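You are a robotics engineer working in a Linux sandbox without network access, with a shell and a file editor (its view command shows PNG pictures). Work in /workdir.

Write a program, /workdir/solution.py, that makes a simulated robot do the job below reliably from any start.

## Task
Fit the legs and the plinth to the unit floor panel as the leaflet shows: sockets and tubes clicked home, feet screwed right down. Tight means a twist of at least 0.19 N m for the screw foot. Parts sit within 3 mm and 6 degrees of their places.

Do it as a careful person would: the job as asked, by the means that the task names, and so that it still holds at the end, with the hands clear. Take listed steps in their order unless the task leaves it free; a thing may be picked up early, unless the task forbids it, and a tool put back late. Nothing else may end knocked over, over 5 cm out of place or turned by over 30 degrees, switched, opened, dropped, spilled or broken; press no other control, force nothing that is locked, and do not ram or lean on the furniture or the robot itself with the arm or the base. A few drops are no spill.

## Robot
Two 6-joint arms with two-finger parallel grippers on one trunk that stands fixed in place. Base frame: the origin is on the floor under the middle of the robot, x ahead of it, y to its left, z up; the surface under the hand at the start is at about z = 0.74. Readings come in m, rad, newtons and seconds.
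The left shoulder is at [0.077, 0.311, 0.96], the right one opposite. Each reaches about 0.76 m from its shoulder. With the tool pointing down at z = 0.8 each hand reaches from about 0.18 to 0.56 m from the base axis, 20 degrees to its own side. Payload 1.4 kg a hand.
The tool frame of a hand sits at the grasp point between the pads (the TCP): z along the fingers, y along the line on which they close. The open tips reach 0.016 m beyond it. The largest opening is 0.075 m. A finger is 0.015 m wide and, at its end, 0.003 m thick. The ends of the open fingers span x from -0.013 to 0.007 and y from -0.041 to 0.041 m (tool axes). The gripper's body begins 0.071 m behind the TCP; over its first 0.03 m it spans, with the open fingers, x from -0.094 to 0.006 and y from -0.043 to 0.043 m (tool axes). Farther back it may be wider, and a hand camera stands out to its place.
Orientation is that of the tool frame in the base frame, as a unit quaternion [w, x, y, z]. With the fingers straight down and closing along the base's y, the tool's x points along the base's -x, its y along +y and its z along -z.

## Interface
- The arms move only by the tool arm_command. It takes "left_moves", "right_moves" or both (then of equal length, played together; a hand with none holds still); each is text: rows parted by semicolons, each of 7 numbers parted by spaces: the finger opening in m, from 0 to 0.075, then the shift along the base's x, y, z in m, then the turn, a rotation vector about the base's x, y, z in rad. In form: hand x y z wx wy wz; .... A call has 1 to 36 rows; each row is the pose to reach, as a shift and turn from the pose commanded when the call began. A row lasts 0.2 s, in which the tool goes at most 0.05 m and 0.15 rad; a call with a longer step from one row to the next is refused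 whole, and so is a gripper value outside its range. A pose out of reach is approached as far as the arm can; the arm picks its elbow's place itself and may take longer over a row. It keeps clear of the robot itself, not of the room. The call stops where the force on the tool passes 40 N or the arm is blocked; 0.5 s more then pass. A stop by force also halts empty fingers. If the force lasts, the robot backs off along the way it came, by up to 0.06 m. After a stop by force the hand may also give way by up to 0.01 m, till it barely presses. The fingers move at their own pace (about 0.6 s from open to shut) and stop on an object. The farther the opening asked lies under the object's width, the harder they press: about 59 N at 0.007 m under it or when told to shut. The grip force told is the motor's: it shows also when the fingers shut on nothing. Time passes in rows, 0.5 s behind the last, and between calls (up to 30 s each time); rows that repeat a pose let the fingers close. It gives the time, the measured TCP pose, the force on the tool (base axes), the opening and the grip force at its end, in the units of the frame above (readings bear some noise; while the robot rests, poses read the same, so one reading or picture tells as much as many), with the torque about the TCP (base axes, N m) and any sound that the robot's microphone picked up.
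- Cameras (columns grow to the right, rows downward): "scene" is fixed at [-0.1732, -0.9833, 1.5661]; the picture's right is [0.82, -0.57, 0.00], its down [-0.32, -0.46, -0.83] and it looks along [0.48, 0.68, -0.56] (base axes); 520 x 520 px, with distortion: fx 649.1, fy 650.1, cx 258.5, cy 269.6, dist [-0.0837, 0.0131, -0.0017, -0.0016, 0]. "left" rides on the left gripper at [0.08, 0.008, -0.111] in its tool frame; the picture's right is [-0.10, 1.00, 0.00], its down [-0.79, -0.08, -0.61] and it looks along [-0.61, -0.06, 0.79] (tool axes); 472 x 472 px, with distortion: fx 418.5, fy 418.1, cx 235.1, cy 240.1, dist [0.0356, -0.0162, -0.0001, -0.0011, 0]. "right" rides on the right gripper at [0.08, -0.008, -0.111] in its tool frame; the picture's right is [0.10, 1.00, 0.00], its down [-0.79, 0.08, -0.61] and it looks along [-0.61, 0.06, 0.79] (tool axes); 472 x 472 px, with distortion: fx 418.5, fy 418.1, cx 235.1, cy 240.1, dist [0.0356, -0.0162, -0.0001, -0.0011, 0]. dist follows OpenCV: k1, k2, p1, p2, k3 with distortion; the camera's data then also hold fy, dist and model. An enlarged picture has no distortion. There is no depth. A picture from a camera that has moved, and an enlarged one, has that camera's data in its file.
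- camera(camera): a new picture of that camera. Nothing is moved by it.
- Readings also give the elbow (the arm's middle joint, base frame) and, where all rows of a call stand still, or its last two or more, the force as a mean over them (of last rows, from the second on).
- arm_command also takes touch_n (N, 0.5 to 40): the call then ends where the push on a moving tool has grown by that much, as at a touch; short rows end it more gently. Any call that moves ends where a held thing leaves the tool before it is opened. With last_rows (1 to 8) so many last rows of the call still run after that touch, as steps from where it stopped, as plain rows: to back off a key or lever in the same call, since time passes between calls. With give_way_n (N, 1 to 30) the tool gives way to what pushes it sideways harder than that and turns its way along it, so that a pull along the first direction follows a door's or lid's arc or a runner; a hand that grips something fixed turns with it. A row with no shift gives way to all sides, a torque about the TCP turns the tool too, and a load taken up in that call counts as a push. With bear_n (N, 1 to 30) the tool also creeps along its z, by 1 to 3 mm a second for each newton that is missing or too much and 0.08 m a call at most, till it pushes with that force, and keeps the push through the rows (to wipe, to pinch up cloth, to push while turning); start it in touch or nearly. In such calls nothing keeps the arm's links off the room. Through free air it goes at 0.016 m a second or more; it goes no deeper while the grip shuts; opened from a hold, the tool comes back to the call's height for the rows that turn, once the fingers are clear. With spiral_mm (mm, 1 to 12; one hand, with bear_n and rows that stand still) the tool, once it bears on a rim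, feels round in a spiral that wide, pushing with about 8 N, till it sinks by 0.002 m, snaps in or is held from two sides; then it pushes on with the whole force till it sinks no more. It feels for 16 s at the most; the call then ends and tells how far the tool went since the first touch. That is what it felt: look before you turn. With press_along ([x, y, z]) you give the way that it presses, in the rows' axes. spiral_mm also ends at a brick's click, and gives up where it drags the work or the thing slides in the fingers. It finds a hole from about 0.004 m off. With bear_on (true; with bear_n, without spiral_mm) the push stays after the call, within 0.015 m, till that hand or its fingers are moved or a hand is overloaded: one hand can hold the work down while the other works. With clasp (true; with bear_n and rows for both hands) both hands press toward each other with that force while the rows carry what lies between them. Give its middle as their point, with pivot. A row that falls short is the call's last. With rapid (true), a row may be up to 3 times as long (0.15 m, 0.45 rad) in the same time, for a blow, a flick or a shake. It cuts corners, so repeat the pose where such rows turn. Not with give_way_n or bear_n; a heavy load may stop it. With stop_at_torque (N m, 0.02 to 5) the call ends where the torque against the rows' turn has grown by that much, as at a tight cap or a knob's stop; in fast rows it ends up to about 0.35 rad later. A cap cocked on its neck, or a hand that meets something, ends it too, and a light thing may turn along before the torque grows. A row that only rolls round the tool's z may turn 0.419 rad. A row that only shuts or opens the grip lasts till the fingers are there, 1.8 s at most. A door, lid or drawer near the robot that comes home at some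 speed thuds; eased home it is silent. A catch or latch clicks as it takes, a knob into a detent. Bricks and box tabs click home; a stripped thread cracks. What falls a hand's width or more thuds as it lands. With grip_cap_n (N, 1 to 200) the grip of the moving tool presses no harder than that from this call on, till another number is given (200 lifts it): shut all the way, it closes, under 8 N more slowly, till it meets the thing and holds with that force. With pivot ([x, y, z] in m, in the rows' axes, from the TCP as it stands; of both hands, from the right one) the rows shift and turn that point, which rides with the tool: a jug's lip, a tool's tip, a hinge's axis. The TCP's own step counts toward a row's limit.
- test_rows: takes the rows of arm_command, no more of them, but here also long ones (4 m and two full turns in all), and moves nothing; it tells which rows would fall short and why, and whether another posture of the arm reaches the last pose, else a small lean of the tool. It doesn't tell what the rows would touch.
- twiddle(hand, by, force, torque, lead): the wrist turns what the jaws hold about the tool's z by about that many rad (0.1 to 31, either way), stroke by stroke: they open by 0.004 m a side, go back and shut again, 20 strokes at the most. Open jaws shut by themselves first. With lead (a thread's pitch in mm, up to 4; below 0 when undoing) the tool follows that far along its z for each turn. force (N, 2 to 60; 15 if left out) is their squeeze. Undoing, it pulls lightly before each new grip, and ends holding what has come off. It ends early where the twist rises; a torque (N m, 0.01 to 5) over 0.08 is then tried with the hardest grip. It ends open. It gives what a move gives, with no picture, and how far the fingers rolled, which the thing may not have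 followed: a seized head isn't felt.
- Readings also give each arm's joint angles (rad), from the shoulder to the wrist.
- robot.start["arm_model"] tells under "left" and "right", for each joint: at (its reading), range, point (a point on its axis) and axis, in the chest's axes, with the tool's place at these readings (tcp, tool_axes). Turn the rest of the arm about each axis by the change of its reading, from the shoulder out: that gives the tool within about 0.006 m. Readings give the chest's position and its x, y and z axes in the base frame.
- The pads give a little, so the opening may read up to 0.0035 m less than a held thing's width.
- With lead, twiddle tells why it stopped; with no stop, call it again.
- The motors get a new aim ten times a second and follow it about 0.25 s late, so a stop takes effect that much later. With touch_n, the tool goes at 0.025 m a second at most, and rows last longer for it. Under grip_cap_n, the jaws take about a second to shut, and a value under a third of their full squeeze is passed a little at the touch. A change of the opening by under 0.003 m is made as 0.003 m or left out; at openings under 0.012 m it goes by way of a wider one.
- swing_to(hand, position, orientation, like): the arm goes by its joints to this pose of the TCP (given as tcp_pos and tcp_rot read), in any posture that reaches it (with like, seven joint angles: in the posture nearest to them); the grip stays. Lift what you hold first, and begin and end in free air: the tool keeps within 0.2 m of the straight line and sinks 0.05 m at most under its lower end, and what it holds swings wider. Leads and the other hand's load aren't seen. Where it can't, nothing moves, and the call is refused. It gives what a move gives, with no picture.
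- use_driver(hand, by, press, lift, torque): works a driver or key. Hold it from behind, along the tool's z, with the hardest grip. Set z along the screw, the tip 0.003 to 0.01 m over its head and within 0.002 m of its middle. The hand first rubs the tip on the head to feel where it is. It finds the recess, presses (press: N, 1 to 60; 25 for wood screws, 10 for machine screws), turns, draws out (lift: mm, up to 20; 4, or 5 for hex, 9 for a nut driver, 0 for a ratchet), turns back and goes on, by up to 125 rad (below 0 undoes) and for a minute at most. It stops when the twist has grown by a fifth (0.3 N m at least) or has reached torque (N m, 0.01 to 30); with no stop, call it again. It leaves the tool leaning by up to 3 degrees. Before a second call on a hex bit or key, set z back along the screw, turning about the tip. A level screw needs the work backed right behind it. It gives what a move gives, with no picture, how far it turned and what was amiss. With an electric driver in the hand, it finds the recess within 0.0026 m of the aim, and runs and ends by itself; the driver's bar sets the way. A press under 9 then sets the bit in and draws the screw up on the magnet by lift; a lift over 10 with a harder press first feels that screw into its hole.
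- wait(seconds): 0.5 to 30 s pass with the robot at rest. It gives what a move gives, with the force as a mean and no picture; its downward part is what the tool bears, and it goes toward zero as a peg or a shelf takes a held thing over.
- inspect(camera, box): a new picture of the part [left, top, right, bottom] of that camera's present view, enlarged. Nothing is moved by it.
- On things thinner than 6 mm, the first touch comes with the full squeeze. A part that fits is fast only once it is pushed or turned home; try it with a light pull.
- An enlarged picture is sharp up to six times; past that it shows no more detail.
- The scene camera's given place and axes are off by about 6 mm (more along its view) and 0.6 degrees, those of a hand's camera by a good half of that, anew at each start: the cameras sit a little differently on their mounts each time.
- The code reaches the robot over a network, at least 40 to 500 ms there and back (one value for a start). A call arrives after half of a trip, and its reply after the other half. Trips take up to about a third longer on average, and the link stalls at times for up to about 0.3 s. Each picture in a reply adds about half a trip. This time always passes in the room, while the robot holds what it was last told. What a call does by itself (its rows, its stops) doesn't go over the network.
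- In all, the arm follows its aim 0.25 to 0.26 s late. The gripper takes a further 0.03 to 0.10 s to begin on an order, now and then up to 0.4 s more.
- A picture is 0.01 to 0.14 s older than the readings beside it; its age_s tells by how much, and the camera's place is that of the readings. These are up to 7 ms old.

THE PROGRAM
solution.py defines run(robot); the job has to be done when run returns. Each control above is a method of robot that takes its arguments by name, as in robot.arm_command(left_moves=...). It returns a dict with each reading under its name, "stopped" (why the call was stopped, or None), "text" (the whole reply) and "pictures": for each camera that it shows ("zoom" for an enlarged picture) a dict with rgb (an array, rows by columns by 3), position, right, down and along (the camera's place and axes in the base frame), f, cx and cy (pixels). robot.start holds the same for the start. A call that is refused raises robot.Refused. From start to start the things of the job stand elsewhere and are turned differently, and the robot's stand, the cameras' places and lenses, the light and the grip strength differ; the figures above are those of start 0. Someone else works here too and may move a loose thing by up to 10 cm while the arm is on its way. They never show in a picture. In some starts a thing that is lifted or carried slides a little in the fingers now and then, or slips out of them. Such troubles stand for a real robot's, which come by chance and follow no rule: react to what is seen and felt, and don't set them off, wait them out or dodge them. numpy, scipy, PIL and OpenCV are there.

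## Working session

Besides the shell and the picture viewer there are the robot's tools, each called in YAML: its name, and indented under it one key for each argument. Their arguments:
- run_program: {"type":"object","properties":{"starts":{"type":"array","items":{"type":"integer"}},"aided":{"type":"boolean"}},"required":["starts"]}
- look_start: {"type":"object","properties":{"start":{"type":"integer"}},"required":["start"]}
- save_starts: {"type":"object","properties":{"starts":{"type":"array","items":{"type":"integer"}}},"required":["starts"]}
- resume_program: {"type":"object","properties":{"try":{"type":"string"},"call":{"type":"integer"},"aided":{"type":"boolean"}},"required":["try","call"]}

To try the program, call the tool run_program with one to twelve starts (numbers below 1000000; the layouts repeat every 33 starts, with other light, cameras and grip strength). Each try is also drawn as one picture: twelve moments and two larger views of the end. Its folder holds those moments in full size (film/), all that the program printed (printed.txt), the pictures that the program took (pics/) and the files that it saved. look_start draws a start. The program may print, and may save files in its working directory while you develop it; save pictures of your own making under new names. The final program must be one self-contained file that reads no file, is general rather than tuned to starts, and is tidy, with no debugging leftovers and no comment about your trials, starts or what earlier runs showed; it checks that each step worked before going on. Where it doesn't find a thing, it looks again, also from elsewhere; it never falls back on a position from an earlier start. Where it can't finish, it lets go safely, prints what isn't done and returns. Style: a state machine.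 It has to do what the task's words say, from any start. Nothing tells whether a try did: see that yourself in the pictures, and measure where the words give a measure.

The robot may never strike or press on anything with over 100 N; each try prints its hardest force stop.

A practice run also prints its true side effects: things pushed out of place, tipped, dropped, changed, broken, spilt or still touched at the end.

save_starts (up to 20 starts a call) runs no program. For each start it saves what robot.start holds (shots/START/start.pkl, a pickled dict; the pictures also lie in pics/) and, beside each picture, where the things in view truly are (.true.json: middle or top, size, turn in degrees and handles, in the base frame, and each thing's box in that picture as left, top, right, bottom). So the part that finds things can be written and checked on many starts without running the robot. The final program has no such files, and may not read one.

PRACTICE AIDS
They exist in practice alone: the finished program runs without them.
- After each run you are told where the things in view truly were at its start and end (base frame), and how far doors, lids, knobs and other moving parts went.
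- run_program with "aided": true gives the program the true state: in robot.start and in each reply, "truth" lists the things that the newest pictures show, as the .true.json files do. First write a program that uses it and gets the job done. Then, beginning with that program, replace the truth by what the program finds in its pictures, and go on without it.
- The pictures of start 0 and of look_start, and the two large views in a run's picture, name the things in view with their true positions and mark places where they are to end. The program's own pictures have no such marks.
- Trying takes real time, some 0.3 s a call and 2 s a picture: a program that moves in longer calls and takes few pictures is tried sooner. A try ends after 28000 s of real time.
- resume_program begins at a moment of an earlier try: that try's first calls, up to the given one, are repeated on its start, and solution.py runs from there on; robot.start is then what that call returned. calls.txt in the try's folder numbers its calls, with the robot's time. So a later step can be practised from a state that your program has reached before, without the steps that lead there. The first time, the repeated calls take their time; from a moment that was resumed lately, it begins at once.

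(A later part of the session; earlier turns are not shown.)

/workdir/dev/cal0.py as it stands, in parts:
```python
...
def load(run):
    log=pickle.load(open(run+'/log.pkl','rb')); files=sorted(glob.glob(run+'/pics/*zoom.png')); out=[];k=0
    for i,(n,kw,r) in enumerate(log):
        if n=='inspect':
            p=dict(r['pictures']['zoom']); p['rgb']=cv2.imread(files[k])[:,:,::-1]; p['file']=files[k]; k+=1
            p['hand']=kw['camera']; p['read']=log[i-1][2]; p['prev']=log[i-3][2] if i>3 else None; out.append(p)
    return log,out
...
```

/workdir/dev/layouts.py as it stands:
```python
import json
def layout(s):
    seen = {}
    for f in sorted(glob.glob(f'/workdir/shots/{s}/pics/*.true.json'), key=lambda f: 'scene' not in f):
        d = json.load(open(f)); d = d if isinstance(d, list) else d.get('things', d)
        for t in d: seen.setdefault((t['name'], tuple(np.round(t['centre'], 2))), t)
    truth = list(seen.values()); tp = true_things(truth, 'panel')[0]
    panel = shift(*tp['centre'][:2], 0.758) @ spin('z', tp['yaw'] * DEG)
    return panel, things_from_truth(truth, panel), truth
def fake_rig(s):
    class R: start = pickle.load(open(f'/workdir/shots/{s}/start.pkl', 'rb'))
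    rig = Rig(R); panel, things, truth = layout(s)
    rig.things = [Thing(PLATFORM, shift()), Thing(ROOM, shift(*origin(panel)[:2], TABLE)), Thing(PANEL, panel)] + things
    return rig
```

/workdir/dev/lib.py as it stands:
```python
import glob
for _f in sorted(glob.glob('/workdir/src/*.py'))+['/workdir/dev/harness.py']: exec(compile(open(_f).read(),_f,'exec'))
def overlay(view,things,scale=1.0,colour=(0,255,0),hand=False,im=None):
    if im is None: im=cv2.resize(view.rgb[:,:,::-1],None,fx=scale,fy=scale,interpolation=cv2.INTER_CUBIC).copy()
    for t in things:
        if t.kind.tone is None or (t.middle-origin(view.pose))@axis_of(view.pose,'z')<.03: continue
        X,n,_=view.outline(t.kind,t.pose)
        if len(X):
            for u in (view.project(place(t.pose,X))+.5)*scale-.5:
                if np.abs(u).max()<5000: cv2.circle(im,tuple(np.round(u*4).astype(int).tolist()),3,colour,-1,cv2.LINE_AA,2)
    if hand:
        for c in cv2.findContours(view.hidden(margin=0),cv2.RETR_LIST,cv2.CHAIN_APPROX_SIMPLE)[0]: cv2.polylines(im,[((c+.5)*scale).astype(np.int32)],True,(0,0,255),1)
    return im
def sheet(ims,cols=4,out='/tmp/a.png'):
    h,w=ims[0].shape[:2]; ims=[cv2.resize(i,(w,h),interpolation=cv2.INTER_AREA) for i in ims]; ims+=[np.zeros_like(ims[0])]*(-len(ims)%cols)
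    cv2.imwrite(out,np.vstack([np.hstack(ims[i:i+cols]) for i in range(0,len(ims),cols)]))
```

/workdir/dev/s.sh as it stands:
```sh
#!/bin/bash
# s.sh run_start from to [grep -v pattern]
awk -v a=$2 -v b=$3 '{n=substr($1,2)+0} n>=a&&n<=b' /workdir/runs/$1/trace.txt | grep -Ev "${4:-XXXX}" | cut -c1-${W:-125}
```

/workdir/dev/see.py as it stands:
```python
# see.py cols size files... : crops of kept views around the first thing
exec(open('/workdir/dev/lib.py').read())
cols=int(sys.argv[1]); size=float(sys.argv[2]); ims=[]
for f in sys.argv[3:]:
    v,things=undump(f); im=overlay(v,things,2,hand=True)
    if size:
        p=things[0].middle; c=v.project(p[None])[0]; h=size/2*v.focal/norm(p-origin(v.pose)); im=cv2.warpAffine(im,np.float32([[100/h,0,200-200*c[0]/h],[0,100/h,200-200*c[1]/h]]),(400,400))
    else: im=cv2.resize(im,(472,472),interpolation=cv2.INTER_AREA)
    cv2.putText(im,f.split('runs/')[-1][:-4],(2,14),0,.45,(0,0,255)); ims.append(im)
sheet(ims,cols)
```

```bash
cd /workdir && python3 dev/ff.py 4 8 12 19 23 29 31 32; for r in 59 36; do echo "== $r"; n=$(grep -m1 CARRY runs/039_start$r/trace.txt | sed -E 's/\[([0-9]+).*/\1/'); W=170 dev/s.sh 039_start$r $((n-12)) 3000 'ends|former|settle|carried|  leg ' | awk '/SETBACK/{c++} {print} c==2{exit}'; done
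```

```text
4 0.719 lean 0  left cost 10.5 w 0.02 tilt 66 room 0.406 gap 0.0142 ('rest', array([0.37, 0.31, 0.75]), 59)
4 0.636 lean 0  right cost 1.2 w 0.055 tilt 40 room 0.216 gap 0.0105 ('rest', array([ 0.55, -0.3 ,  0.74]), 0)
8 0.704 lean 0  left cost 2.4 w 0.055 tilt 55 room 0.093 gap 0.009 ('rest', array([ 0.48, -0.1 ,  0.76]), 0)
12 0.699 lean 0  left cost 10.8 w 0.02 tilt 66 room 0.407 gap 0.0091 ('rest', array([ 0.45, -0.03,  0.77]), 59)
12 0.621 lean 0  right cost 2.5 w 0.055 tilt 35 room 0.178 gap 0.021 final
19 0.692 lean 0  left cost 2.3 w 0.055 tilt 55 room 0.188 gap 0.009 ('rest', array([ 0.4 , -0.31,  0.74]), 0)
19 0.732 lean 0  right cost 10.7 w 0.02 tilt 66 room 0.258 gap 0.0061 ('rest', array([ 0.41, -0.32,  0.75]), 59)
23 0.68 lean 0  left cost 1.8 w 0.055 tilt 50 room 0.161 gap 0.0174 ('rest', array([0.41, 0.09, 0.74]), 0)
23 0.671 lean 0  right cost 10.5 w 0.02 tilt 66 room 0.346 gap 0.0142 ('rest', array([ 0.34, -0.4 ,  0.75]), 59)
29 0.685 lean 0  left cost 2.0 w 0.055 tilt 50 room 0.12 gap 0.0207 ('rest', array([ 0.35, -0.31,  0.74]), 0)
29 0.698 lean 0  right cost 10.5 w 0.02 tilt 66 room 0.364 gap 0.0142 ('rest', array([ 0.36, -0.32,  0.75]), 59)
31 0.699 lean 0  right cost 11.1 w 0.02 tilt 66 room 0.182 gap 0.0039 ('rest', array([ 0.42, -0.34,  0.75]), 59)
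31 0.644 lean 59  left cost 1.0 w 0.055 tilt 44 room 0.227 gap 0.0149 ('rest', array([0.41, 0.13, 0.74]), 0)
32 0.691 lean 0  left cost 2.1 w 0.055 tilt 55 room 0.196 gap 0.009 ('rest', array([ 0.36, -0.31,  0.74]), 0)
== 59
[822 1619s]   find_panel 2 [-1.6  0.3  0.   0.   0.   0.1] [np.float64(0.91), np.float64(0.86)]
[823 1619s]   TRUE screw foot [-0.5 -0.5  0.2] yaw 185 tilt 0 panel [0.424, 0.051] -96.0000
[826 1624s]   clip 0 0.9000 0.2900 [32, 33, 31, 35, 33, 33, 32, 35, 31]
[827 1624s]   TRUE plinth clip [-7.3 -3.4  0. ] yaw 44 tilt 0 panel [0.424, 0.051] -96.0000
[830 1630s]   clip 1 -0.1000 0.8100 [91, 90, 37, 42, 34, 42, 40, 36, 41]
[831 1630s]   TRUE plinth clip [-0.6 -0.7  0. ] yaw 0 tilt 0 panel [0.424, 0.051] -96.0000
[834 1641s]   relocate plinth [  1.   0.  -2.   2. -10.  -5.] 140 0.8800
[834 1641s] CARRY right x0.15 h0.090 t56 m5>5 blind0.0 | left x-0.14 h0.076 t68 m45>25 blind0.2 cost 6.8 z0.80 final
[837 1650s]   board right [-4.  1. -1.  1.  9. 16.] 175 0.8700
[839 1656s]   board left [-1. -3. -1.  2. 20. -2.] 140 0.7600
[846 1669s]   shut [(0.0169, 0.0178, array([-3., -2., -3., -8., 13., -3.])), (0.038, 0.0381, array([  2.,  -0.,   1.,   6., -12.,   2.]))]
[847 1670s]   clasped [(0.0167, array([ -3.,  -1.,  -2., -10.,  13.,  -3.])), (0.0383, array([  2.,  -1.,   0.,   6., -11.,   2.]))]
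[849 1672s]   TRUE short navy plinth [1.  0.2 2. ] yaw -11 tilt 0 panel [0.424, 0.051] -96.0000
[852 1676s]   TRUE short navy plinth [2.7 1.1 0.5] yaw -10 tilt 2 panel [0.424, 0.051] -96.0000
[854 1678s]   TRUE short navy plinth [2.8 0.8 0.7] yaw -9 tilt 1 panel [0.424, 0.051] -96.0000
[856 1680s]   TRUE short navy plinth [2.7 0.2 0.4] yaw -7 tilt 1 panel [0.424, 0.051] -96.0000
[858 1682s]   TRUE short navy plinth [ 2.7 -0.2 -0. ] yaw -6 tilt 1 panel [0.424, 0.051] -96.0000
[860 1684s]   TRUE short navy plinth [ 3.3 -0.1 -0.6] yaw -5 tilt 1 panel [0.424, 0.051] -96.0000
[862 1686s]   TRUE short navy plinth [3.1 0.3 0.2] yaw -3 tilt 1 panel [0.424, 0.051] -96.0000
[864 1687s]   TRUE short navy plinth [3.1 0.6 0.1] yaw -2 tilt 1 panel [0.424, 0.051] -96.0000
[866 1689s]   TRUE short navy plinth [ 3.3 -0.1 -0.4] yaw -1 tilt 1 panel [0.424, 0.051] -96.0000
[870 1693s]   board left [  1.  -7.  -0. -10.  -3. -16.] 202 0.8300
[871 1693s]   board right [-5.  0. -1. -1. -6. 21.] 122 0.7600
[871 1693s]   eyes [-0.5 -6.2 -0.9 -0.2 -0.9] [1.6 0.5 0.9 0.5 0.8] pins off [[2.1, 15.7, 12.8], [1.5, 10.6, 14.7]]
[872 1693s]   TRUE short navy plinth [ 1.7 12.4 27. ] yaw -1 tilt 1 panel [0.424, 0.051] -96.0000
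[875 1698s]   board left [  2.  -1.  -0.  -4.   3. -18.] 140 0.7600
[876 1698s]   board right [-5.  2.  0.  8.  0. 27.] 112 0.7600
[876 1698s]   eyes [ 2.1 -6.7  1.4  0.9  0. ] [1.4 0.6 0.6 0.5 0.7] pins off [[-2.1, 0.9, 6.0], [-2.8, -0.4, 4.6]]
[877 1698s]   TRUE short navy plinth [-0.1  1.2 20. ] yaw 0 tilt 1 panel [0.424, 0.051] -96.0000
[882 1706s]   peck 0 [0. 0.] [[-2.0, -3.4, -13.2], [-2.8, -2.8, -13.3]] [ True  True]
[890 1725s]   pin 0 left [-2.7 -0.8 -0. ] [-0.3 -0.3  0.2] 133 0.8900
[891 1725s]   TRUE short navy plinth [-2. -0. -0.] yaw 0 tilt 0 panel [0.424, 0.051] -96.0000
[893 1732s]   pin 1 left [-2.3  2.5  0. ] [-0.1  0.1  0.4] 115 0.9500
[894 1732s]   TRUE short navy plinth [-2. -0. -0.] yaw 0 tilt 0 panel [0.424, 0.051] -96.0000
[894 1732s]   STRAIGHT right x0.15 h0.076 t40 m5>5 blind0.0 cost 0.9 z0.76 rest
[897 1744s]   board right [-2.  5. -2. -8.  2. 16.] 164 0.7600
[899 1749s]   shut [(0.0175, 0.0178, array([-1.,  2., -4.,  1., -9.,  3.]))]
[900 1750s]   clasped [(0.0175, array([-1.,  2., -4.,  1., -9.,  3.]))]
[902 1755s]   pin 0 left [-2.9  0.3  0. ] [-0.1  0.1 -0.1] 92 0.8400
[903 1755s]   TRUE short navy plinth [-2. -0. -0.] yaw 0 tilt 0 panel [0.424, 0.051] -96.0000
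[905 1757s]   pin 0 left [-2.9  0.4  0. ] [-0.   0.  -0.1] 92 0.8400
[906 1757s]   TRUE short navy plinth [-2. -0. -0.] yaw 0 tilt 0 panel [0.424, 0.051] -96.0000
[908 1760s]   pin 0 left [-1.5 13.5 -0. ] [ 0.  -0.2 -1.9] 75 0.6600
[909 1760s]   TRUE short navy plinth [ 0.4  6.2 -0. ] yaw -4 tilt 0 panel [0.424, 0.051] -96.0000
[911 1762s]   pin 0 left [-2. 13. -0.] [ 0.  -0.1 -1.7] 71 0.6300
[912 1762s]   TRUE short navy plinth [ 0.4  6.2 -0. ] yaw -5 tilt 0 panel [0.424, 0.051] -96.0000
[914 1765s]   pin 0 left [ 0.  13.4 -0. ] [-0.2  0.2 -1.6] 74 0.6500
[915 1765s]   TRUE short navy plinth [ 2.3  7.5 -0. ] yaw -4 tilt 0 panel [0.424, 0.051] -96.0000
[921 1778s]   pin 0 left [ 0.9 12.6  0. ] [ 0.6 -0.9 -3.4] 138 0.9400
[922 1778s]   TRUE short navy plinth [ 2.3  7.5 -0. ] yaw -4 tilt 0 panel [0.424, 0.051] -96.0000
[924 1785s]   pin 1 left [-0.7 13.  -0. ] [-0.4  0.1 -0.4] 78 0.6700
[925 1785s]   TRUE short navy plinth [ 2.3  7.5 -0. ] yaw -4 tilt 0 panel [0.424, 0.051] -96.0000
[925 1785s] SETBACK check_plinth the plinth's pins are not in the eyes
[933 1806s]   find_panel 3 [1.4 0.4 0.  0.  0.  2. ] [np.float64(0.74), np.float64(0.7)]
[941 1830s]   find_panel 6 [ 1.  -0.3  0.   0.   0.  -0.7] [np.float64(0.77), np.float64(0.69)]
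[983 1906s] survey 20 1 missing []
[983 1906s] SETBACK choose no plinth is in sight
== 36
[794 1830s]   TRUE screw foot [-0.6  0.5  0.2] yaw 88 tilt 0 panel [0.419, -0.096] -96.0000
[798 1842s]   clip 0 0.7000 0.5300 [58, 30, 56, 30, 51, 27, 27, 28, 27]
[799 1842s]   TRUE plinth clip [0.3 0.4 0. ] yaw 0 tilt 0 panel [0.419, -0.096] -96.0000
[802 1849s]   clip 1 0.5000 0.4700 [51, 50, 48, 27, 37, 24, 27, 25, 24]
[803 1849s]   TRUE plinth clip [-0.6  0.3  0. ] yaw 0 tilt 0 panel [0.419, -0.096] -96.0000
[806 1862s]   relocate plinth [-1.  2. -1.  0. -6.  6.] 207 0.8600
[806 1862s] CARRY right x0.14 h0.098 t76 m45>30 blind0.5 | left x-0.15 h0.090 t56 m5>5 blind0.0 cost 7.7 z0.80 final
[809 1873s]   board right [ -4.  -6.   2. -16.  15.  19.] 97 0.9300
[811 1879s]   board left [ 0. -4. -3.  6. 12. -1.] 177 0.8200
[817 1893s]   ! arm_command stopped in row 1 (right hand): the held thing left the tool; the commanded pose is now the measured one | stopped in row 1 (right hand): the h
[817 1893s]   shut [(0.0377, 0.0381, array([ 1., -3.,  7.,  2., -8.,  5.])), (0.0174, 0.0178, array([ 3.,  1.,  1.,  3., -8.,  8.]))]
[818 1894s]   clasped [(0.0377, array([ 1., -1.,  7.,  2., -7.,  5.])), (0.0174, array([ 2.,  0.,  1.,  1., -5.,  6.]))]
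[820 1896s]   TRUE short navy plinth [-0.8  6.5  1.3] yaw 27 tilt 1 panel [0.419, -0.096] -96.0000
[823 1902s]   TRUE short navy plinth [2.7 6.2 4. ] yaw 21 tilt 7 panel [0.419, -0.096] -96.0000
[825 1905s]   TRUE short navy plinth [2.9 5.3 4.5] yaw 18 tilt 4 panel [0.419, -0.096] -96.0000
[827 1908s]   TRUE short navy plinth [3.  5.9 2.9] yaw 16 tilt 4 panel [0.419, -0.096] -96.0000
[829 1911s]   TRUE short navy plinth [1.3 5.7 3.8] yaw 12 tilt 4 panel [0.419, -0.096] -96.0000
[831 1914s]   TRUE short navy plinth [2.2 4.6 2.8] yaw 9 tilt 4 panel [0.419, -0.096] -96.0000
[833 1917s]   TRUE short navy plinth [2.6 4.9 3.1] yaw 5 tilt 4 panel [0.419, -0.096] -96.0000
[835 1920s]   TRUE short navy plinth [1.4 3.9 1.6] yaw 2 tilt 3 panel [0.419, -0.096] -96.0000
[837 1923s]   TRUE short navy plinth [0.7 4.6 1.7] yaw -1 tilt 2 panel [0.419, -0.096] -96.0000
[842 1930s]   board left [  2.  -3.  -6.  -1. -16. -19.] 136 0.8100
[843 1930s]   board right [  5.  -1.  -2. -47.  -5. -13.] 149 0.6500
[843 1930s]   eyes [ 1.6 -3.8 -1.6 -3.3 -8.7] [2.1 0.7 0.9 0.6 0.9] pins off [[-1.5, 20.6, 5.6], [-1.7, 16.0, 17.1]]
[844 1930s]   TRUE short navy plinth [ 0.3 16.3 26. ] yaw -1 tilt 3 panel [0.419, -0.096] -96.0000
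[846 1935s]   board left [ -4.  -2.   1.  -9. -20. -29.] 112 0.7100
[847 1935s]   board right [  3.   2.   1. -24.  -2.   3.] 117 0.6800
[847 1935s]   eyes [-3.4 -2.3 -3.1 -6.1 -2.8] [1.8 0.5 0.8 0.6 0.9] pins off [[5.1, 2.9, 5.2], [5.0, 4.7, 3.7]]
[848 1935s]   TRUE short navy plinth [ 1.7  3.4 19. ] yaw 0 tilt 1 panel [0.419, -0.096] -96.0000
[853 1946s]   peck 0 [0. 0.] [[-4.4, -2.3, -9.2], [-4.6, -0.9, -13.4]] [ True  True]
[861 1967s]   pin 0 left [-9.5 -1.2 -0. ] [-0.1 -0.6  1.3] 144 0.8400
[862 1967s]   TRUE short navy plinth [-9.   0.2 -0. ] yaw 1 tilt 0 panel [0.419, -0.096] -96.0000
[865 1978s]   pin 1 right [-7.8  1.8 -0. ] [-0.1 -0.1  0.4] 133 0.9000
[866 1978s]   TRUE short navy plinth [-9.   0.2 -0. ] yaw 1 tilt 0 panel [0.419, -0.096] -96.0000
[866 1978s] SETBACK check_plinth the plinth's pins are not in the eyes
[873 1997s]   find_panel 3 [0.3 0.5 0.  0.  0.  3.1] [np.float64(0.68), np.float64(0.44)]
[881 2021s]   find_panel 6 [-0.6  0.5  0.   0.   0.  -0.5] [np.float64(0.74), np.float64(0.53)]
[923 2106s] survey 20 1 missing []
[923 2106s] SETBACK choose no plinth is in sight
```

```bash
cd /workdir && grep -h "TRUE plinth clip" runs/03[5-9]*/trace.txt | awk '{for(i=1;i<=NF;i++) if($i=="yaw") printf "%s ", $(i+1)}'; echo; python3 - <<'E'
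import pickle,re,numpy as np
L=pickle.load(open('runs/039_start59/log.pkl','rb')); last=None
for i,(n,kw,d) in enumerate(L):
    if d.get('truth') and i>400:
        t=[(round(t['centre'][1],2),t['yaw']) for t in d['truth'] if 'clip' in t['name'] and t['centre'][1]>.1 and t['centre'][2]>.77]
        if t and (last is None or abs(t[0][1]-last)>2): print(i+1,t); last=t[0][1]
E
W=140 dev/s.sh 039_start59 415 600 'sight|panel \[|hover|stroke |check|in hand|press|peck|slide' | head -40
```

```text
0 0 -2 -1 3 0 -1 -1 0 -1 0 0 1 -1 -6 -2 2 0 0 -2 -6 -2 -6 -2 -6 -2 -6 -2 1 0 0 0 0 0 1 0 2 1 2 0 2 1 0 0 -3 -1 -2 2 68 22 0 -1 44 0 -2 0 -1 2 0 -2 0 8 
413 [(0.53, -28.0)]
416 [(0.15, -91.0)]
562 [(0.17, -44.0)]
737 [(0.16, -52.0)]
[415 752s]   fitting tilt 10
[432 779s]   lowered -0.4000 [1.6 0.  6.1]
[436 786s] MOVE clip 1 right [ 0.31 -0.44  0.75] 0 tilt 25 final 2.0000
[439 794s]   relocate clip [ 2.  1. -1. -3. 17. 29.] 83 0.9200
[441 798s]   reach [ 1.5  0.2 -0.3  0.1  1.2 -1.7]
[442 799s]   shut 0.0394 [ 0.8  0.7 -0.6  0.6  2.4  0.1] [ 0.3 -1.1  2. ]
[445 802s]   fitting tilt 25
[500 871s]   lowered 0.9000 [1.  0.8 5.4]
[504 877s] MOVE foot 0 left [0.51 0.5  0.76] 0 tilt 10 final 0.4000
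[507 886s]   relocate foot [-1. -1.  1.  8. -9. -0.] 100 0.9800
[509 890s]   reach [-0.5  0.3 -0.9  2.5 -0.   1.7]
[510 892s]   shut 0.0538 [-1.1  0.  -2.6  2.4  0.2  1.7] [2.2 1.5 3.5]
[513 895s]   fitting tilt 10
[522 913s]   lowered 0.1000 [ 8.5 -2.2  1.4]
[526 917s]   strokes left 160 tilt 10
[529 926s]   foot [-1.8 -0.2  1.9  0.4 -0.2  0. ] 69 0.7800
[531 930s]   reach [-1.5 -0.8 -0.2  1.4 -0.  -1.8]
[578 1055s]   find_panel 3 [ 1.6  1.1  0.   0.   0.  -0.3] [np.float64(0.99), np.float64(0.94)]
[579 1055s] MOVE foot 1 right [ 0.63 -0.27  0.76] 0 tilt 25 final 1.4000
[582 1065s]   relocate foot [-5.  1.  2. -7. -6.  0.] 104 0.9900
[586 1071s]   reach [-1.1 -1.  -0.4  2.4 -1.5 -1.3]
[587 1073s]   shut 0.0535 [-0.8 -1.  -0.3  2.5 -2.5 -1.3] [1.1 0.7 2.5]
[590 1076s]   fitting tilt 25
```

```bash
cd /workdir && W=140 dev/s.sh 039_start59 527 578 | head -30; python3 - <<'E'
import pickle,re,numpy as np
L=pickle.load(open('runs/039_start59/log.pkl','rb'))
for i,(n,kw,d) in enumerate(L):
    if d.get('truth') and 430<i<600:
        t=[(t['name'][-4:],t['yaw']) for t in d['truth'] if ('clip' in t['name'] or 'tube' in t['name'] or 'sock' in t['name'] or 'foot' in t['name']) and abs(t['centre'][1]-.15)<.03 and abs(t['centre'][0]-.48)<.03]
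        if t and i>500: print(i+1,t,end='; ')
E
cat src/75_screwing.py | sed -n 14,100p
```

```text
[529 926s]   foot [-1.8 -0.2  1.9  0.4 -0.2  0. ] 69 0.7800
[531 930s]   reach [-1.5 -0.8 -0.2  1.4 -0.  -1.8]
[533 937s]   stroke 154 of 0 False [0.1  0.09 0.13] [ 0.7  0.2 -1.1]
[537 951s]   stroke 153 of 154 False [0.21 0.67 0.13] [-0.1  0.2  0.9]
[541 965s]   stroke 154 of 307 False [0.07 0.02 0.11] [-0.4 -0.6  1.4]
[545 979s]   stroke 154 of 460 False [ 0.   -0.46  0.15] [ 0.7  1.2 -0.8]
[549 993s]   stroke 154 of 614 False [ 0.06 -0.23  0.11] [ 0.1  1.4 -0.1]
[553 1007s]   stroke 154 of 768 False [ 0.07 -0.17  0.12] [-0.5  1.2 -2.3]
[557 1020s]   stroke 115 of 922 False [0.16 0.22 0.12] [-1.6  1.4 -1.9]
[558 1022s]   stroke 127 of 922 False [ 0.03 -0.07  0.15] [-0.5  1.2 -1.3]
[559 1024s]   stroke 137 of 922 False [-0.01 -0.01  0.21] [-0.7  1.2 -1.7]
[560 1027s]   stroke 148 of 922 False [0.09 0.13 0.35] [-0.3  1.  -2. ]
[561 1028s]   check [0.07 0.11 0.35] 147.9000 False
[562 1030s]   check [0.08 0.07 0.35] 149.3000 False
[563 1031s]   check [ 0.04 -0.01  0.41] 150.7000 False
[564 1032s]   check [0.06 0.02 0.38] 151.9000 False
[565 1034s]   check [0.1  0.04 0.4 ] 153.6000 False
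[566 1035s]   check [0.1  0.   0.45] 155.1000 False
[567 1037s]   check [0.12 0.03 0.45] 156.9000 False
[568 1038s]   check [0.13 0.03 0.43] 157.9000 False
[569 1040s]   check [0.16 0.06 0.45] 159.3000 False
[570 1041s]   check [0.22 0.07 0.76] 159.2000 True
[578 1055s]   find_panel 3 [ 1.6  1.1  0.   0.   0.  -0.3] [np.float64(0.99), np.float64(0.94)]
502 [('cket', -121.0), ('tube', -115.0)]; 503 [('cket', -121.0), ('tube', -115.0)]; 504 [('cket', -121.0), ('tube', -115.0)]; 505 [('cket', -121.0), ('tube', -115.0)]; 506 [('cket', -121.0), ('tube', -115.0)]; 507 [('cket', -121.0), ('tube', -115.0)]; 508 [('cket', -121.0), ('tube', -115.0)]; 509 [('cket', -121.0), ('tube', -115.0)]; 510 [('cket', -121.0), ('tube', -115.0)]; 511 [('cket', -121.0), ('tube', -115.0)]; 512 [('cket', -121.0), ('tube', -115.0)]; 513 [('cket', -121.0), ('tube', -115.0)]; 514 [('cket', -121.0), ('foot', 119.0), ('tube', -115.0)]; 515 [('cket', -121.0), ('foot', 119.0), ('tube', -115.0)]; 516 [('clip', -90.0), ('cket', -121.0), ('foot', 119.0), ('tube', -115.0)]; 517 [('clip', -90.0), ('cket', -121.0), ('foot', 119.0), ('tube', -115.0)]; 518 [('clip', -90.0), ('cket', -121.0), ('foot', 119.0), ('tube', -115.0)]; 519 [('clip', -90.0), ('cket', -121.0), ('foot', 120.0), ('tube', -115.0)]; 520 [('clip', -90.0), ('cket', -121.0), ('foot', 120.0), ('tube', -115.0)]; 521 [('clip', -90.0), ('cket', -121.0), ('foot', 120.0), ('tube', -115.0)]; 522 [('clip', -90.0), ('cket', -121.0), ('foot', 120.0), ('tube', -115.0)]; 523 [('clip', -90.0), ('cket', -121.0), ('foot', 120.0), ('tube', -115.0)]; 524 [('clip', -90.0), ('cket', -121.0), ('foot', 120.0), ('tube', -115.0)]; 525 [('clip', -90.0), ('cket', -121.0), ('foot', 120.0), ('tube', -115.0)]; 526 [('clip', -90.0), ('cket', -121.0), ('foot', 120.0), ('tube',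 -115.0)]; 527 [('clip', -90.0), ('cket', -121.0), ('foot', 120.0), ('tube', -115.0)]; 528 [('clip', -90.0), ('cket', -121.0), ('foot', 120.0), ('tube', -115.0)]; 529 [('clip', -90.0), ('cket', -121.0), ('foot', 120.0), ('tube', -115.0)]; 530 [('clip', -90.0), ('cket', -121.0), ('foot', 120.0), ('tube', -115.0)]; 531 [('clip', -90.0), ('cket', -121.0), ('foot', 120.0), ('tube', -115.0)]; 532 [('clip', -90.0), ('cket', -121.0), ('foot', 120.0), ('tube', -115.0)]; 533 [('clip', -90.0), ('cket', -121.0), ('foot', -34.0), ('tube', -115.0)]; 534 [('clip', -90.0), ('cket', -121.0), ('foot', -34.0), ('tube', -115.0)]; 535 [('clip', -90.0), ('cket', -121.0), ('foot', -34.0), ('tube', -115.0)]; 536 [('clip', -90.0), ('cket', -121.0), ('foot', -34.0), ('tube', -115.0)]; 537 [('clip', -90.0), ('cket', -121.0), ('foot', 173.0), ('tube', -115.0)]; 538 [('clip', -90.0), ('cket', -121.0), ('foot', 173.0), ('tube', -115.0)]; 539 [('clip', -90.0), ('cket', -121.0), ('foot', 173.0), ('tube', -115.0)]; 540 [('clip', -90.0), ('cket', -121.0), ('foot', 173.0), ('tube', -115.0)]; 541 [('clip', -90.0), ('cket', -121.0), ('foot', 19.0), ('tube', -115.0)]; 542 [('clip', -90.0), ('cket', -121.0), ('foot', 19.0), ('tube', -115.0)]; 543 [('clip', -90.0), ('cket', -121.0), ('foot', 19.0), ('tube', -115.0)]; 544 [('clip', -90.0), ('cket', -121.0), ('foot', 19.0), ('tube', -115.0)]; 545 [('clip', -90.0), ('cket', -121.0), ('foot', -134.0), ('tube', -115.0)]; 546 [('clip', -90.0), ('cket', -121.0), ('foot', -134.0), ('tube', -115.0)]; 547 [('clip', -90.0), ('cket', -121.0), ('foot', -134.0), ('tube', -115.0)]; 548 [('clip', -90.0), ('cket', -121.0), ('foot', -134.0), ('tube', -115.0)]; 549 [('clip', -90.0), ('cket', -121.0), ('foot', 73.0), ('tube', -115.0)]; 550 [('clip', -90.0), ('cket', -121.0), ('foot',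 73.0), ('tube', -115.0)]; 551 [('clip', -90.0), ('cket', -121.0), ('foot', 73.0), ('tube', -115.0)]; 552 [('clip', -90.0), ('cket', -121.0), ('foot', 73.0), ('tube', -115.0)]; 553 [('clip', -90.0), ('cket', -121.0), ('foot', -81.0), ('tube', -115.0)]; 554 [('clip', -90.0), ('cket', -121.0), ('foot', -81.0), ('tube', -115.0)]; 555 [('clip', -90.0), ('cket', -121.0), ('foot', -81.0), ('tube', -115.0)]; 556 [('clip', -90.0), ('cket', -121.0), ('foot', -81.0), ('tube', -115.0)]; 557 [('clip', -90.0), ('cket', -121.0), ('foot', 164.0), ('tube', -115.0)]; 558 [('clip', -90.0), ('cket', -121.0), ('foot', 152.0), ('tube', -115.0)]; 559 [('clip', -90.0), ('cket', -121.0), ('foot', 142.0), ('tube', -115.0)]; 560 [('clip', -89.0), ('cket', -121.0), ('foot', 131.0), ('tube', -115.0)]; 561 [('clip', -89.0), ('cket', -121.0), ('foot', 131.0), ('tube', -115.0)]; 562 [('clip', -44.0), ('cket', -121.0), ('foot', 130.0), ('tube', -115.0)]; 563 [('clip', -44.0), ('cket', -121.0), ('foot', 128.0), ('tube', -115.0)]; 564 [('clip', -44.0), ('cket', -121.0), ('foot', 127.0), ('tube', -115.0)]; 565 [('clip', -44.0), ('cket', -121.0), ('foot', 125.0), ('tube', -115.0)]; 566 [('clip', -44.0), ('cket', -121.0), ('foot', 124.0), ('tube', -115.0)]; 567 [('clip', -44.0), ('cket', -121.0), ('foot', 122.0), ('tube', -115.0)]; 568 [('clip', -44.0), ('cket', -121.0), ('foot', 121.0), ('tube', -115.0)]; 569 [('clip', -44.0), ('cket', -121.0), ('foot', 120.0), ('tube', -115.0)]; 570 [('clip', -44.0), ('cket', -121.0), ('foot', 120.0), ('tube', -115.0)]; 571 [('clip', -44.0), ('cket', -121.0), ('foot', 120.0), ('tube', -115.0)]; 572 [('clip', -44.0), ('cket', -121.0), ('foot', 120.0), ('tube', -115.0)]; 573 [('clip', -44.0), ('cket', -121.0), ('foot', 120.0), ('tube', -115.0)]; 574 [('clip', -44.0), ('cket',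 -121.0), ('foot', 120.0), ('tube', -115.0)]; 575 [('clip', -44.0), ('cket', -121.0), ('foot', 120.0), ('tube', -115.0)]; 576 [('clip', -44.0), ('cket', -121.0), ('foot', 120.0), ('tube', -115.0)]; 577 [('clip', -44.0), ('cket', -121.0), ('foot', 120.0), ('tube', -115.0)]; 578 [('clip', -44.0), ('cket', -121.0), ('foot', 120.0), ('tube', -115.0)]; 579 [('clip', -44.0), ('cket', -121.0), ('foot', 120.0), ('tube', -115.0)]; 580 [('clip', -44.0), ('cket', -121.0), ('foot', 120.0), ('tube', -115.0)]; 581 [('clip', -44.0), ('cket', -121.0), ('foot', 120.0), ('tube', -115.0)]; 582 [('cket', -121.0), ('foot', 120.0), ('tube', -115.0)]; 583 [('cket', -121.0), ('foot', 120.0), ('tube', -115.0)]; 584 [('cket', -121.0), ('foot', 120.0), ('tube', -115.0)]; 585 [('cket', -121.0), ('foot', 120.0), ('tube', -115.0)]; 586 [('cket', -121.0), ('foot', 120.0), ('tube', -115.0)]; 587 [('cket', -121.0), ('foot', 120.0), ('tube', -115.0)]; 588 [('cket', -121.0), ('foot', 120.0), ('tube', -115.0)]; 589 [('cket', -121.0), ('foot', 120.0), ('tube', -115.0)]; 590 [('cket', -121.0), ('foot', 120.0), ('tube', -115.0)]; 591 [('cket', -121.0), ('foot', 120.0), ('tube', -115.0)]; 592 [('cket', -121.0), ('foot', 120.0), ('tube', -115.0)]; 593 [('clip', -44.0), ('cket', -121.0), ('foot', 120.0), ('tube', -115.0)]; 594 [('cket', -121.0), ('foot', 120.0), ('tube', -115.0)]; 595 [('cket', -121.0), ('foot', 120.0), ('tube', -115.0)]; 596 [('cket', -121.0), ('foot', 120.0), ('tube', -115.0)]; 597 [('cket', -121.0), ('foot', 120.0), ('tube', -115.0)]; 598 [('cket', -121.0), ('foot', 120.0), ('tube', -115.0)]; 599 [('cket', -121.0), ('foot', 120.0), ('tube', -115.0)]; 600 [('cket', -121.0), ('foot', 120.0), ('tube', -115.0)];     hand, turn, style = np.unravel_index(np.argmax(merit), merit.shape)
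    if runs[hand, turn, style] < 1:
        raise Setback("the foot cannot be reached for turning")
    return rig.arms[hand], grips[turn, styles[style]], runs[hand, turn, style] * 10 * DEG


def swivel(rig, arm, foot, grip, start, end, pace, **options):
    """Takes the hand round the foot's axis. Returns the angle reached, and whether the twist stopped it."""
    angles = np.linspace(start, end, int(abs(end - start) / pace) + 2)[1:]
    reply = rig.move({arm: arm.solve(foot.pose @ spin("z", angles) @ grip)[0]}, **options)
    if "crack" in reply["text"]:
        print("a thread cracked")
    reached = end + wrapped(heading(inverse(foot.pose) @ arm.tool @ inverse(grip)) - end)
    return reached, bool(reply["stopped"])


def try_twist(rig, arm, foot, grip, start):
    """Leans on the foot by small turns, for as long as it offers resistance. Returns the angle reached."""
    angle = start
    for ahead in np.arange(2, 20, 1.5):
        angle = swivel(rig, arm, foot, grip, angle, start - ahead * DEG, 2 * DEG)[0]
        foot.home = arm.torque[2] > WRIST_FRICTION + 1.5 * TIGHT
        say("  check", arm.torque, round(-angle / DEG, 1), foot.home)  # dev
        if foot.home or ahead > 3 and arm.torque[2] < WRIST_FRICTION + 0.02:
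            break
    return angle


def turn_on(rig, arm, foot, grip, stroke):
    """One stroke with the foot held, slow toward the end of the thread. Returns the angle reached."""
    free, angle = 2 * np.pi * (THREAD_LENGTH / THREAD_PITCH - 0.12) - foot.turned, 0.0
    while angle > 10 * DEG - stroke and not foot.home:
        fast = free + angle > 10 * DEG
        end, pace, limit = (min(stroke, free), 7 * DEG, 0.5) if fast else (min(stroke, 12 * DEG - angle), 2.5 * DEG, 0.25)
        before, (angle, stopped) = angle, swivel(rig, arm, foot, grip, angle, -end, pace, stop_at_torque=limit)
        say("  stroke", round(-angle / DEG), "of", round(foot.turned / DEG), stopped, arm.torque, ((origin(arm.tool @ inverse(grip)) - origin(foot.pose)) * 1e3).round(1))  # dev
        if stopped or arm.torque[2] > WRIST_FRICTION + 0.05:
            angle = try_twist(rig, arm, foot, grip, angle)
        if angle > before - DEG:
            break
    return angle


def screw_down(rig, foot):
    """Turns the foot stroke by stroke until it resists with more than the twist asked for. Returns the arm used."""
    arm, grip, stroke = plan_strokes(rig, foot)
    say("  strokes", arm.name, round(stroke / DEG), "tilt", round(lean_of(grip @ spin("x", np.pi)) / DEG))  # dev
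    arm.opening = OPEN
    rig.travel(arm, arm.solve(way_out(foot.pose @ grip, LIFT)[1])[0])
    view, tube = rig.look(arm), rig.fitted(TUBE, foot.seat[1])[0]
    fit = best_fit([view], FOOT, foot.pose, [0.003, 0.003, 0.0007, 0.002, 0.002, 0],
                   [thing for thing in rig.obstacles(foot, tube) if thing.kind.tone == "black"])
    say("  foot", (between(foot.pose, fit.pose) * 1e3).round(1), fit.matched, round(fit.share, 2))  # dev
    keep("foot", view, [Thing(FOOT, fit.pose)])  # dev
    if fit.share > 0.45:
        rig.place_panel(moved(rig.panel.pose, origin(fit.pose) - origin(foot.pose)))
    reach_for(rig, arm, foot.pose @ grip)
    while not foot.home:
        rig.settle(arm, foot.pose @ grip, 0.0025)
        arm.push = np.zeros(6)
        rig.set_jaws({arm: 0.0})
        if arm.width < 0.02:
            rig.things.remove(foot)
            let_go(rig, arm, OPEN, LIFT)
            raise Setback("the foot is not in its tube", tube.middle)
        if abs(arm.width - 0.0535) > 0.004 or foot.turned > 4 * np.pi * THREAD_LENGTH / THREAD_PITCH:
            let_go(rig, arm, OPEN, LIFT)
            raise Setback("the foot does not screw down")
        arm.push = np.r_[-3 * UP, np.cross(origin(foot.pose) - origin(arm.tool), -3 * UP)]
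        angle = turn_on(rig, arm, foot, grip, stroke - 6 * DEG)
        foot.turned -= angle
        left = max(THREAD_LENGTH - THREAD_PITCH * foot.turned / (2 * np.pi), 0) * (not foot.home)
        foot.pose[2, 3] = rig.seat(*foot.seat)[2, 3] + left
        rig.set_jaws({arm: OPEN})
        arm.push = None
        if not foot.home:
            swivel(rig, arm, foot, grip, angle, 0.0, 7 * DEG)
    rig.slide(arm, *way_out(arm.tool, LIFT))
    return arm
```

```bash
cd /workdir && r=58; n=$(grep -m1 CARRY runs/039_start$r/trace.txt | sed -E 's/\[([0-9]+).*/\1/'); W=150 dev/s.sh 039_start$r $((n-1)) 3000 'ends|former|  leg |find_panel' | sed 's/short navy plinth//; s/panel \[.*//' | awk '/SETBACK/{c++} {print} c==3{exit}'; python3 dev/see.py 4 0 runs/039_start36/v_0861_pin0.pkl runs/039_start36/v_0865_pin1.pkl runs/039_start59/v_0890_pin0.pkl runs/039_start59/v_0826_clip0.pkl $(ls runs/039_start58/v_*board?.pkl | head -4)
```

```text
[864 1780s]   relocate plinth [ 1. -1. -0.  1. -4. -4.] 180 0.9600
[864 1780s] CARRY right x0.14 h0.076 t68 m45>25 blind0.2 | left x-0.15 h0.077 t64 m10>10 blind0.0 cost 6.9 z0.80 final
[867 1789s]   board right [-1.  2. -0. -0. 16.  7.] 131 0.6900
[869 1794s]   board left [-2. -0. -7.  4. 18. 12.] 141 0.6600
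[876 1808s]   shut [(0.039, 0.0381, array([  0.,  -0.,   1.,  -5., -12.,   1.])), (0.0187, 0.0197, array([-1., -2.,  1., -6., -2., -7.]))]
[877 1809s]   clasped [(0.0393, array([ 0.,  0.,  0., -6., -9.,  1.])), (0.0185, array([ -2.,  -2.,   1.,  -9.,   2., -10.]))]
[879 1810s]   TRUE  [-1.4  0.3  1.8] yaw 22 tilt 0 
[881 1816s]   carried [0.0335, 0.0182] [ -2.  -1.  -2. -29.  -1.   3.]
[882 1816s]   TRUE  [-2.  -1.1  0.6] yaw 18 tilt 1 
[883 1818s]   carried [0.0302, 0.0174] [  0.  -1.  11.  12. -21.  12.]
[884 1818s]   TRUE  [-10.8  -3.7 -36.6] yaw 15 tilt 2 
[885 1820s]   carried [0.0281, 0.0172] [  1.  -1.  11.  -0. -26.  20.]
[886 1820s]   TRUE  [-10.5  -2.7 -37.5] yaw 11 tilt 3 
[887 1822s]   carried [0.0257, 0.0174] [-4. -1.  5.  9.  0. 13.]
[888 1822s]   TRUE  [-11.9  -1.6 -36.6] yaw 7 tilt 2 
[889 1824s]   carried [0.0234, 0.0174] [-4. -1.  5.  7. -5. 14.]
[890 1824s]   TRUE  [-12.6  -1.2 -39. ] yaw 3 tilt 2 
[891 1826s]   settle [ -2.3   0.4  11.8  26.8 -12.2  16. ] [0.0237, 0.0172]
[892 1827s]   settle [  2.7  -1.   10.9  23.4 -21.2   4.5] [0.0234, 0.0174]
[893 1828s]   settle [  5.2  -1.4  10.2  18.7 -25.4   2.9] [0.0237, 0.0172]
[895 1829s]   board left [-11.   5.   0.   8.   2. -17.] 48 0.2300
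[896 1829s]   board right [ 5.  1. -3. -4. -5. 22.] 33 0.1400
[896 1829s] SETBACK hang_plinth the plinth has shifted in the fingers
[897 1833s]   settle [  7.2  -1.    9.8  20.7 -35.9   4.4] [0.0239, 0.0172]
[898 1834s]   settle [  7.3  -2.2   7.9   4.3 -36.5   3.2] [0.0239, 0.0172]
[899 1836s]   settle [ 2.1 -1.1  1.3 -3.8 -3.1  0.8] [0.0234, 0.0164]
[900 1836s]   board left [-4. 13. -1.  3. 14.  7.] 74 0.4400
[901 1836s]   board right [ 4. 19. -4. -1. 21.  6.] 75 0.3100
[901 1836s]   eyes [-3.6 -0.2 -6.1  0.   0. ] [2.  0.5 0.7 5.  5. ] pins off [[-9.5, 8.2, 19.2], [-7.2, 9.5, 13.4]]
[902 1836s]   TRUE  [-13.4  11.9  -0. ] yaw 2 tilt 1 
[903 1840s]   settle [  5.2   6.4   7.   17.6  -8.1 -11.5] [0.0231, 0.0161]
[904 1841s]   settle [  4.4   5.6   6.1   8.7  -7.7 -15. ] [0.0226, 0.0161]
[905 1843s]   settle [  4.6   3.7   4.3 -10.4 -23.8 -11.3] [0.0221, 0.0161]
[907 1845s]   board left [ -2.   8.  -7.  -5. -35. -33.] 63 0.3700
[908 1845s]   board right [ 4.  6. -2.  1. -5. 26.] 78 0.3300
[908 1845s] SETBACK hang_plinth the plinth has shifted in the fingers
[909 1848s]   settle [ -5.9  -1.6  -8.2 -54.1   9.3  -5.3] [0.0216, 0.0161]
[910 1850s]   settle [ -7.7  -3.9  -8.6 -51.7  34.9   6.9] [0.0216, 0.0164]
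[911 1851s]   settle [ -6.8  -2.9  -6.9 -33.4  32.5   6.6] [0.0216, 0.0164]
[913 1852s]   board left [ -2.   7.  -5.  -1.  -5. -15.] 62 0.3900
[914 1852s]   board right [ 2.  5. -8.  0. 22. 18.] 92 0.4000
[914 1852s]   eyes [ 0.9  0.   0.   1.4 -0.5] [2.5 5.  5.  0.6 1. ] pins off [[-5.8, 8.6, -2.4], [-3.6, 10.7, 3.2]]
[915 1852s]   TRUE  [-4.4 12.7  2. ] yaw 2 tilt 1 
[916 1856s]   settle [ -0.6  -7.8  -7.7 -23.7   7.4 -10.4] [0.0213, 0.0164]
[917 1857s]   settle [-2.3 -1.9 -3.5  7.8  9.  -9.6] [0.0213, 0.0164]
[918 1858s]   settle [-0.7  0.8 -3.9  0.7  7.4  4.2] [0.0213, 0.0164]
[920 1860s]   board left [  0.   0.  -2.  -0. -35.  -8.] 58 0.3700
[921 1860s]   board right [  1.   1.  -5.  -6. -15.   4.] 101 0.4600
[921 1860s]   eyes [ 1.2  0.   0.  -3.3 -2. ] [2.3 5.  5.  0.6 0.9] pins off [[-4.1, 0.9, -0.5], [-1.8, 7.6, 0.8]]
[922 1860s]   TRUE  [1.9 6.  8. ] yaw 1 tilt 4 
[923 1863s]   settle [-4.3  2.6  0.3 50.3 14.2 16.3] [0.0213, 0.0161]
[924 1864s]   settle [ -5.    1.8  -2.6 -15.3  23.1   6.9] [0.0213, 0.0161]
[925 1866s]   settle [  5.    0.5   6.2  33.4 -15.3 -14.6] [0.0208, 0.0164]
[927 1869s]   peck 0 [0. 0.] [[-0.7, -4.7, -10.5], [1.5, -1.6, -2.3]] [ True False]
[929 1872s]   settle [ -2.1  -0.7  -2.4 -23.1   7.6   7.7] [0.0205, 0.0161]
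[930 1873s]   settle [-4.3  0.5 -3.7 -0.2 12.2  2. ] [0.0205, 0.0161]
[931 1874s]   settle [-1.9  0.7 -1.4  1.6  9.6  2.6] [0.0205, 0.0161]
[933 1878s]   peck 1 [0. 0.] [[-2.4, -3.4, -11.7], [-0.2, 3.3, -3.4]] [ True False]
[935 1881s]   settle [  0.6  -0.   -0.7 -10.8  -2.4  -3.1] [0.02, 0.0161]
[936 1882s]   settle [ -0.9  -2.2  -2.1 -15.8   3.8   7.2] [0.02, 0.0161]
[937 1884s]   settle [ 1.4  0.9  1.9  5.2 -3.1  3. ] [0.02, 0.0161]
[939 1887s]   peck 1 [0. 0.] [[-2.7, -2.7, -10.8], [-0.4, 2.3, -3.0]] [ True False]
[941 1890s]   settle [  4.8   2.5   6.2  16.2 -15.5  -7.5] [0.0198, 0.0164]
[942 1891s]   settle [ -0.4  -1.8  -1.8 -15.6  -0.5   9.6] [0.0198, 0.0161]
[943 1892s]   settle [-1.   0.  -1.7  2.9  4.6  1. ] [0.0198, 0.0161]
[945 1896s]   peck 1 [ 0.  -0.5] [[-2.9, -2.9, -9.8], [-0.7, 0.5, -3.1]] [ True False]
[947 1899s]   settle [ -1.2  -0.5  -2.4 -12.8   6.1  -2. ] [0.0195, 0.0161]
[948 1900s]   settle [ 0.5 -2.4 -1.2 -4.5 -2.7 -0.6] [0.0195, 0.0161]
[949 1902s]   settle [-3.8  0.7 -2.4 -3.2 15.  10.8] [0.0195, 0.0161]
[951 1905s]   peck 1 [ 1. -1.] [[-2.7, -1.7, -8.1], [-0.4, 0.8, -3.3]] [ True False]
[953 1908s]   settle [  8.6   0.8   6.5   3.6 -27.9 -11.3] [0.019, 0.0161]
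[954 1909s]   settle [-1.9 -0.  -2.4 -2.6 12.   3.3] [0.019, 0.0161]
[955 1911s]   settle [-1.9  0.2 -2.7  0.5 10.5  0.1] [0.019, 0.0161]
[957 1914s]   peck 1 [ 1.  -1.5] [[-1.8, -3.7, -8.2], [0.5, -1.6, -2.8]] [ True False]
[959 1917s]   settle [ -1.   -1.4   1.4 -12.3  -1.3   8.2] [0.0187, 0.0161]
[960 1918s]   settle [-0.8 -0.1  3.  17.9 -5.9 -1.6] [0.0187, 0.0161]
[961 1920s]   settle [-1.6  2.6 -2.2  9.2  7.7 -3.7] [0.0187, 0.0161]
[963 1923s]   peck 1 [2.5 0.5] [[0.5, -1.9, -9.5], [2.8, 2.7, -3.0]] [ True False]
[965 1926s]   settle [  1.8  -2.5   0.5 -14.2 -10.8   3.1] [0.0185, 0.0161]
[966 1928s]   settle [  0.1   3.7   3.6  36.2  -1.5 -12.8] [0.0182, 0.0161]
[967 1929s]   settle [ -0.4  -2.8  -2.7 -12.    7.    8.1] [0.0182, 0.0161]
[969 1933s]   ! arm_command stopped in row 5 (right hand): the held thing left the tool; the commanded pose is now the measured one | stopped in row 5
[969 1933s] SETBACK hang_plinth a part slipped out of the right hand
```

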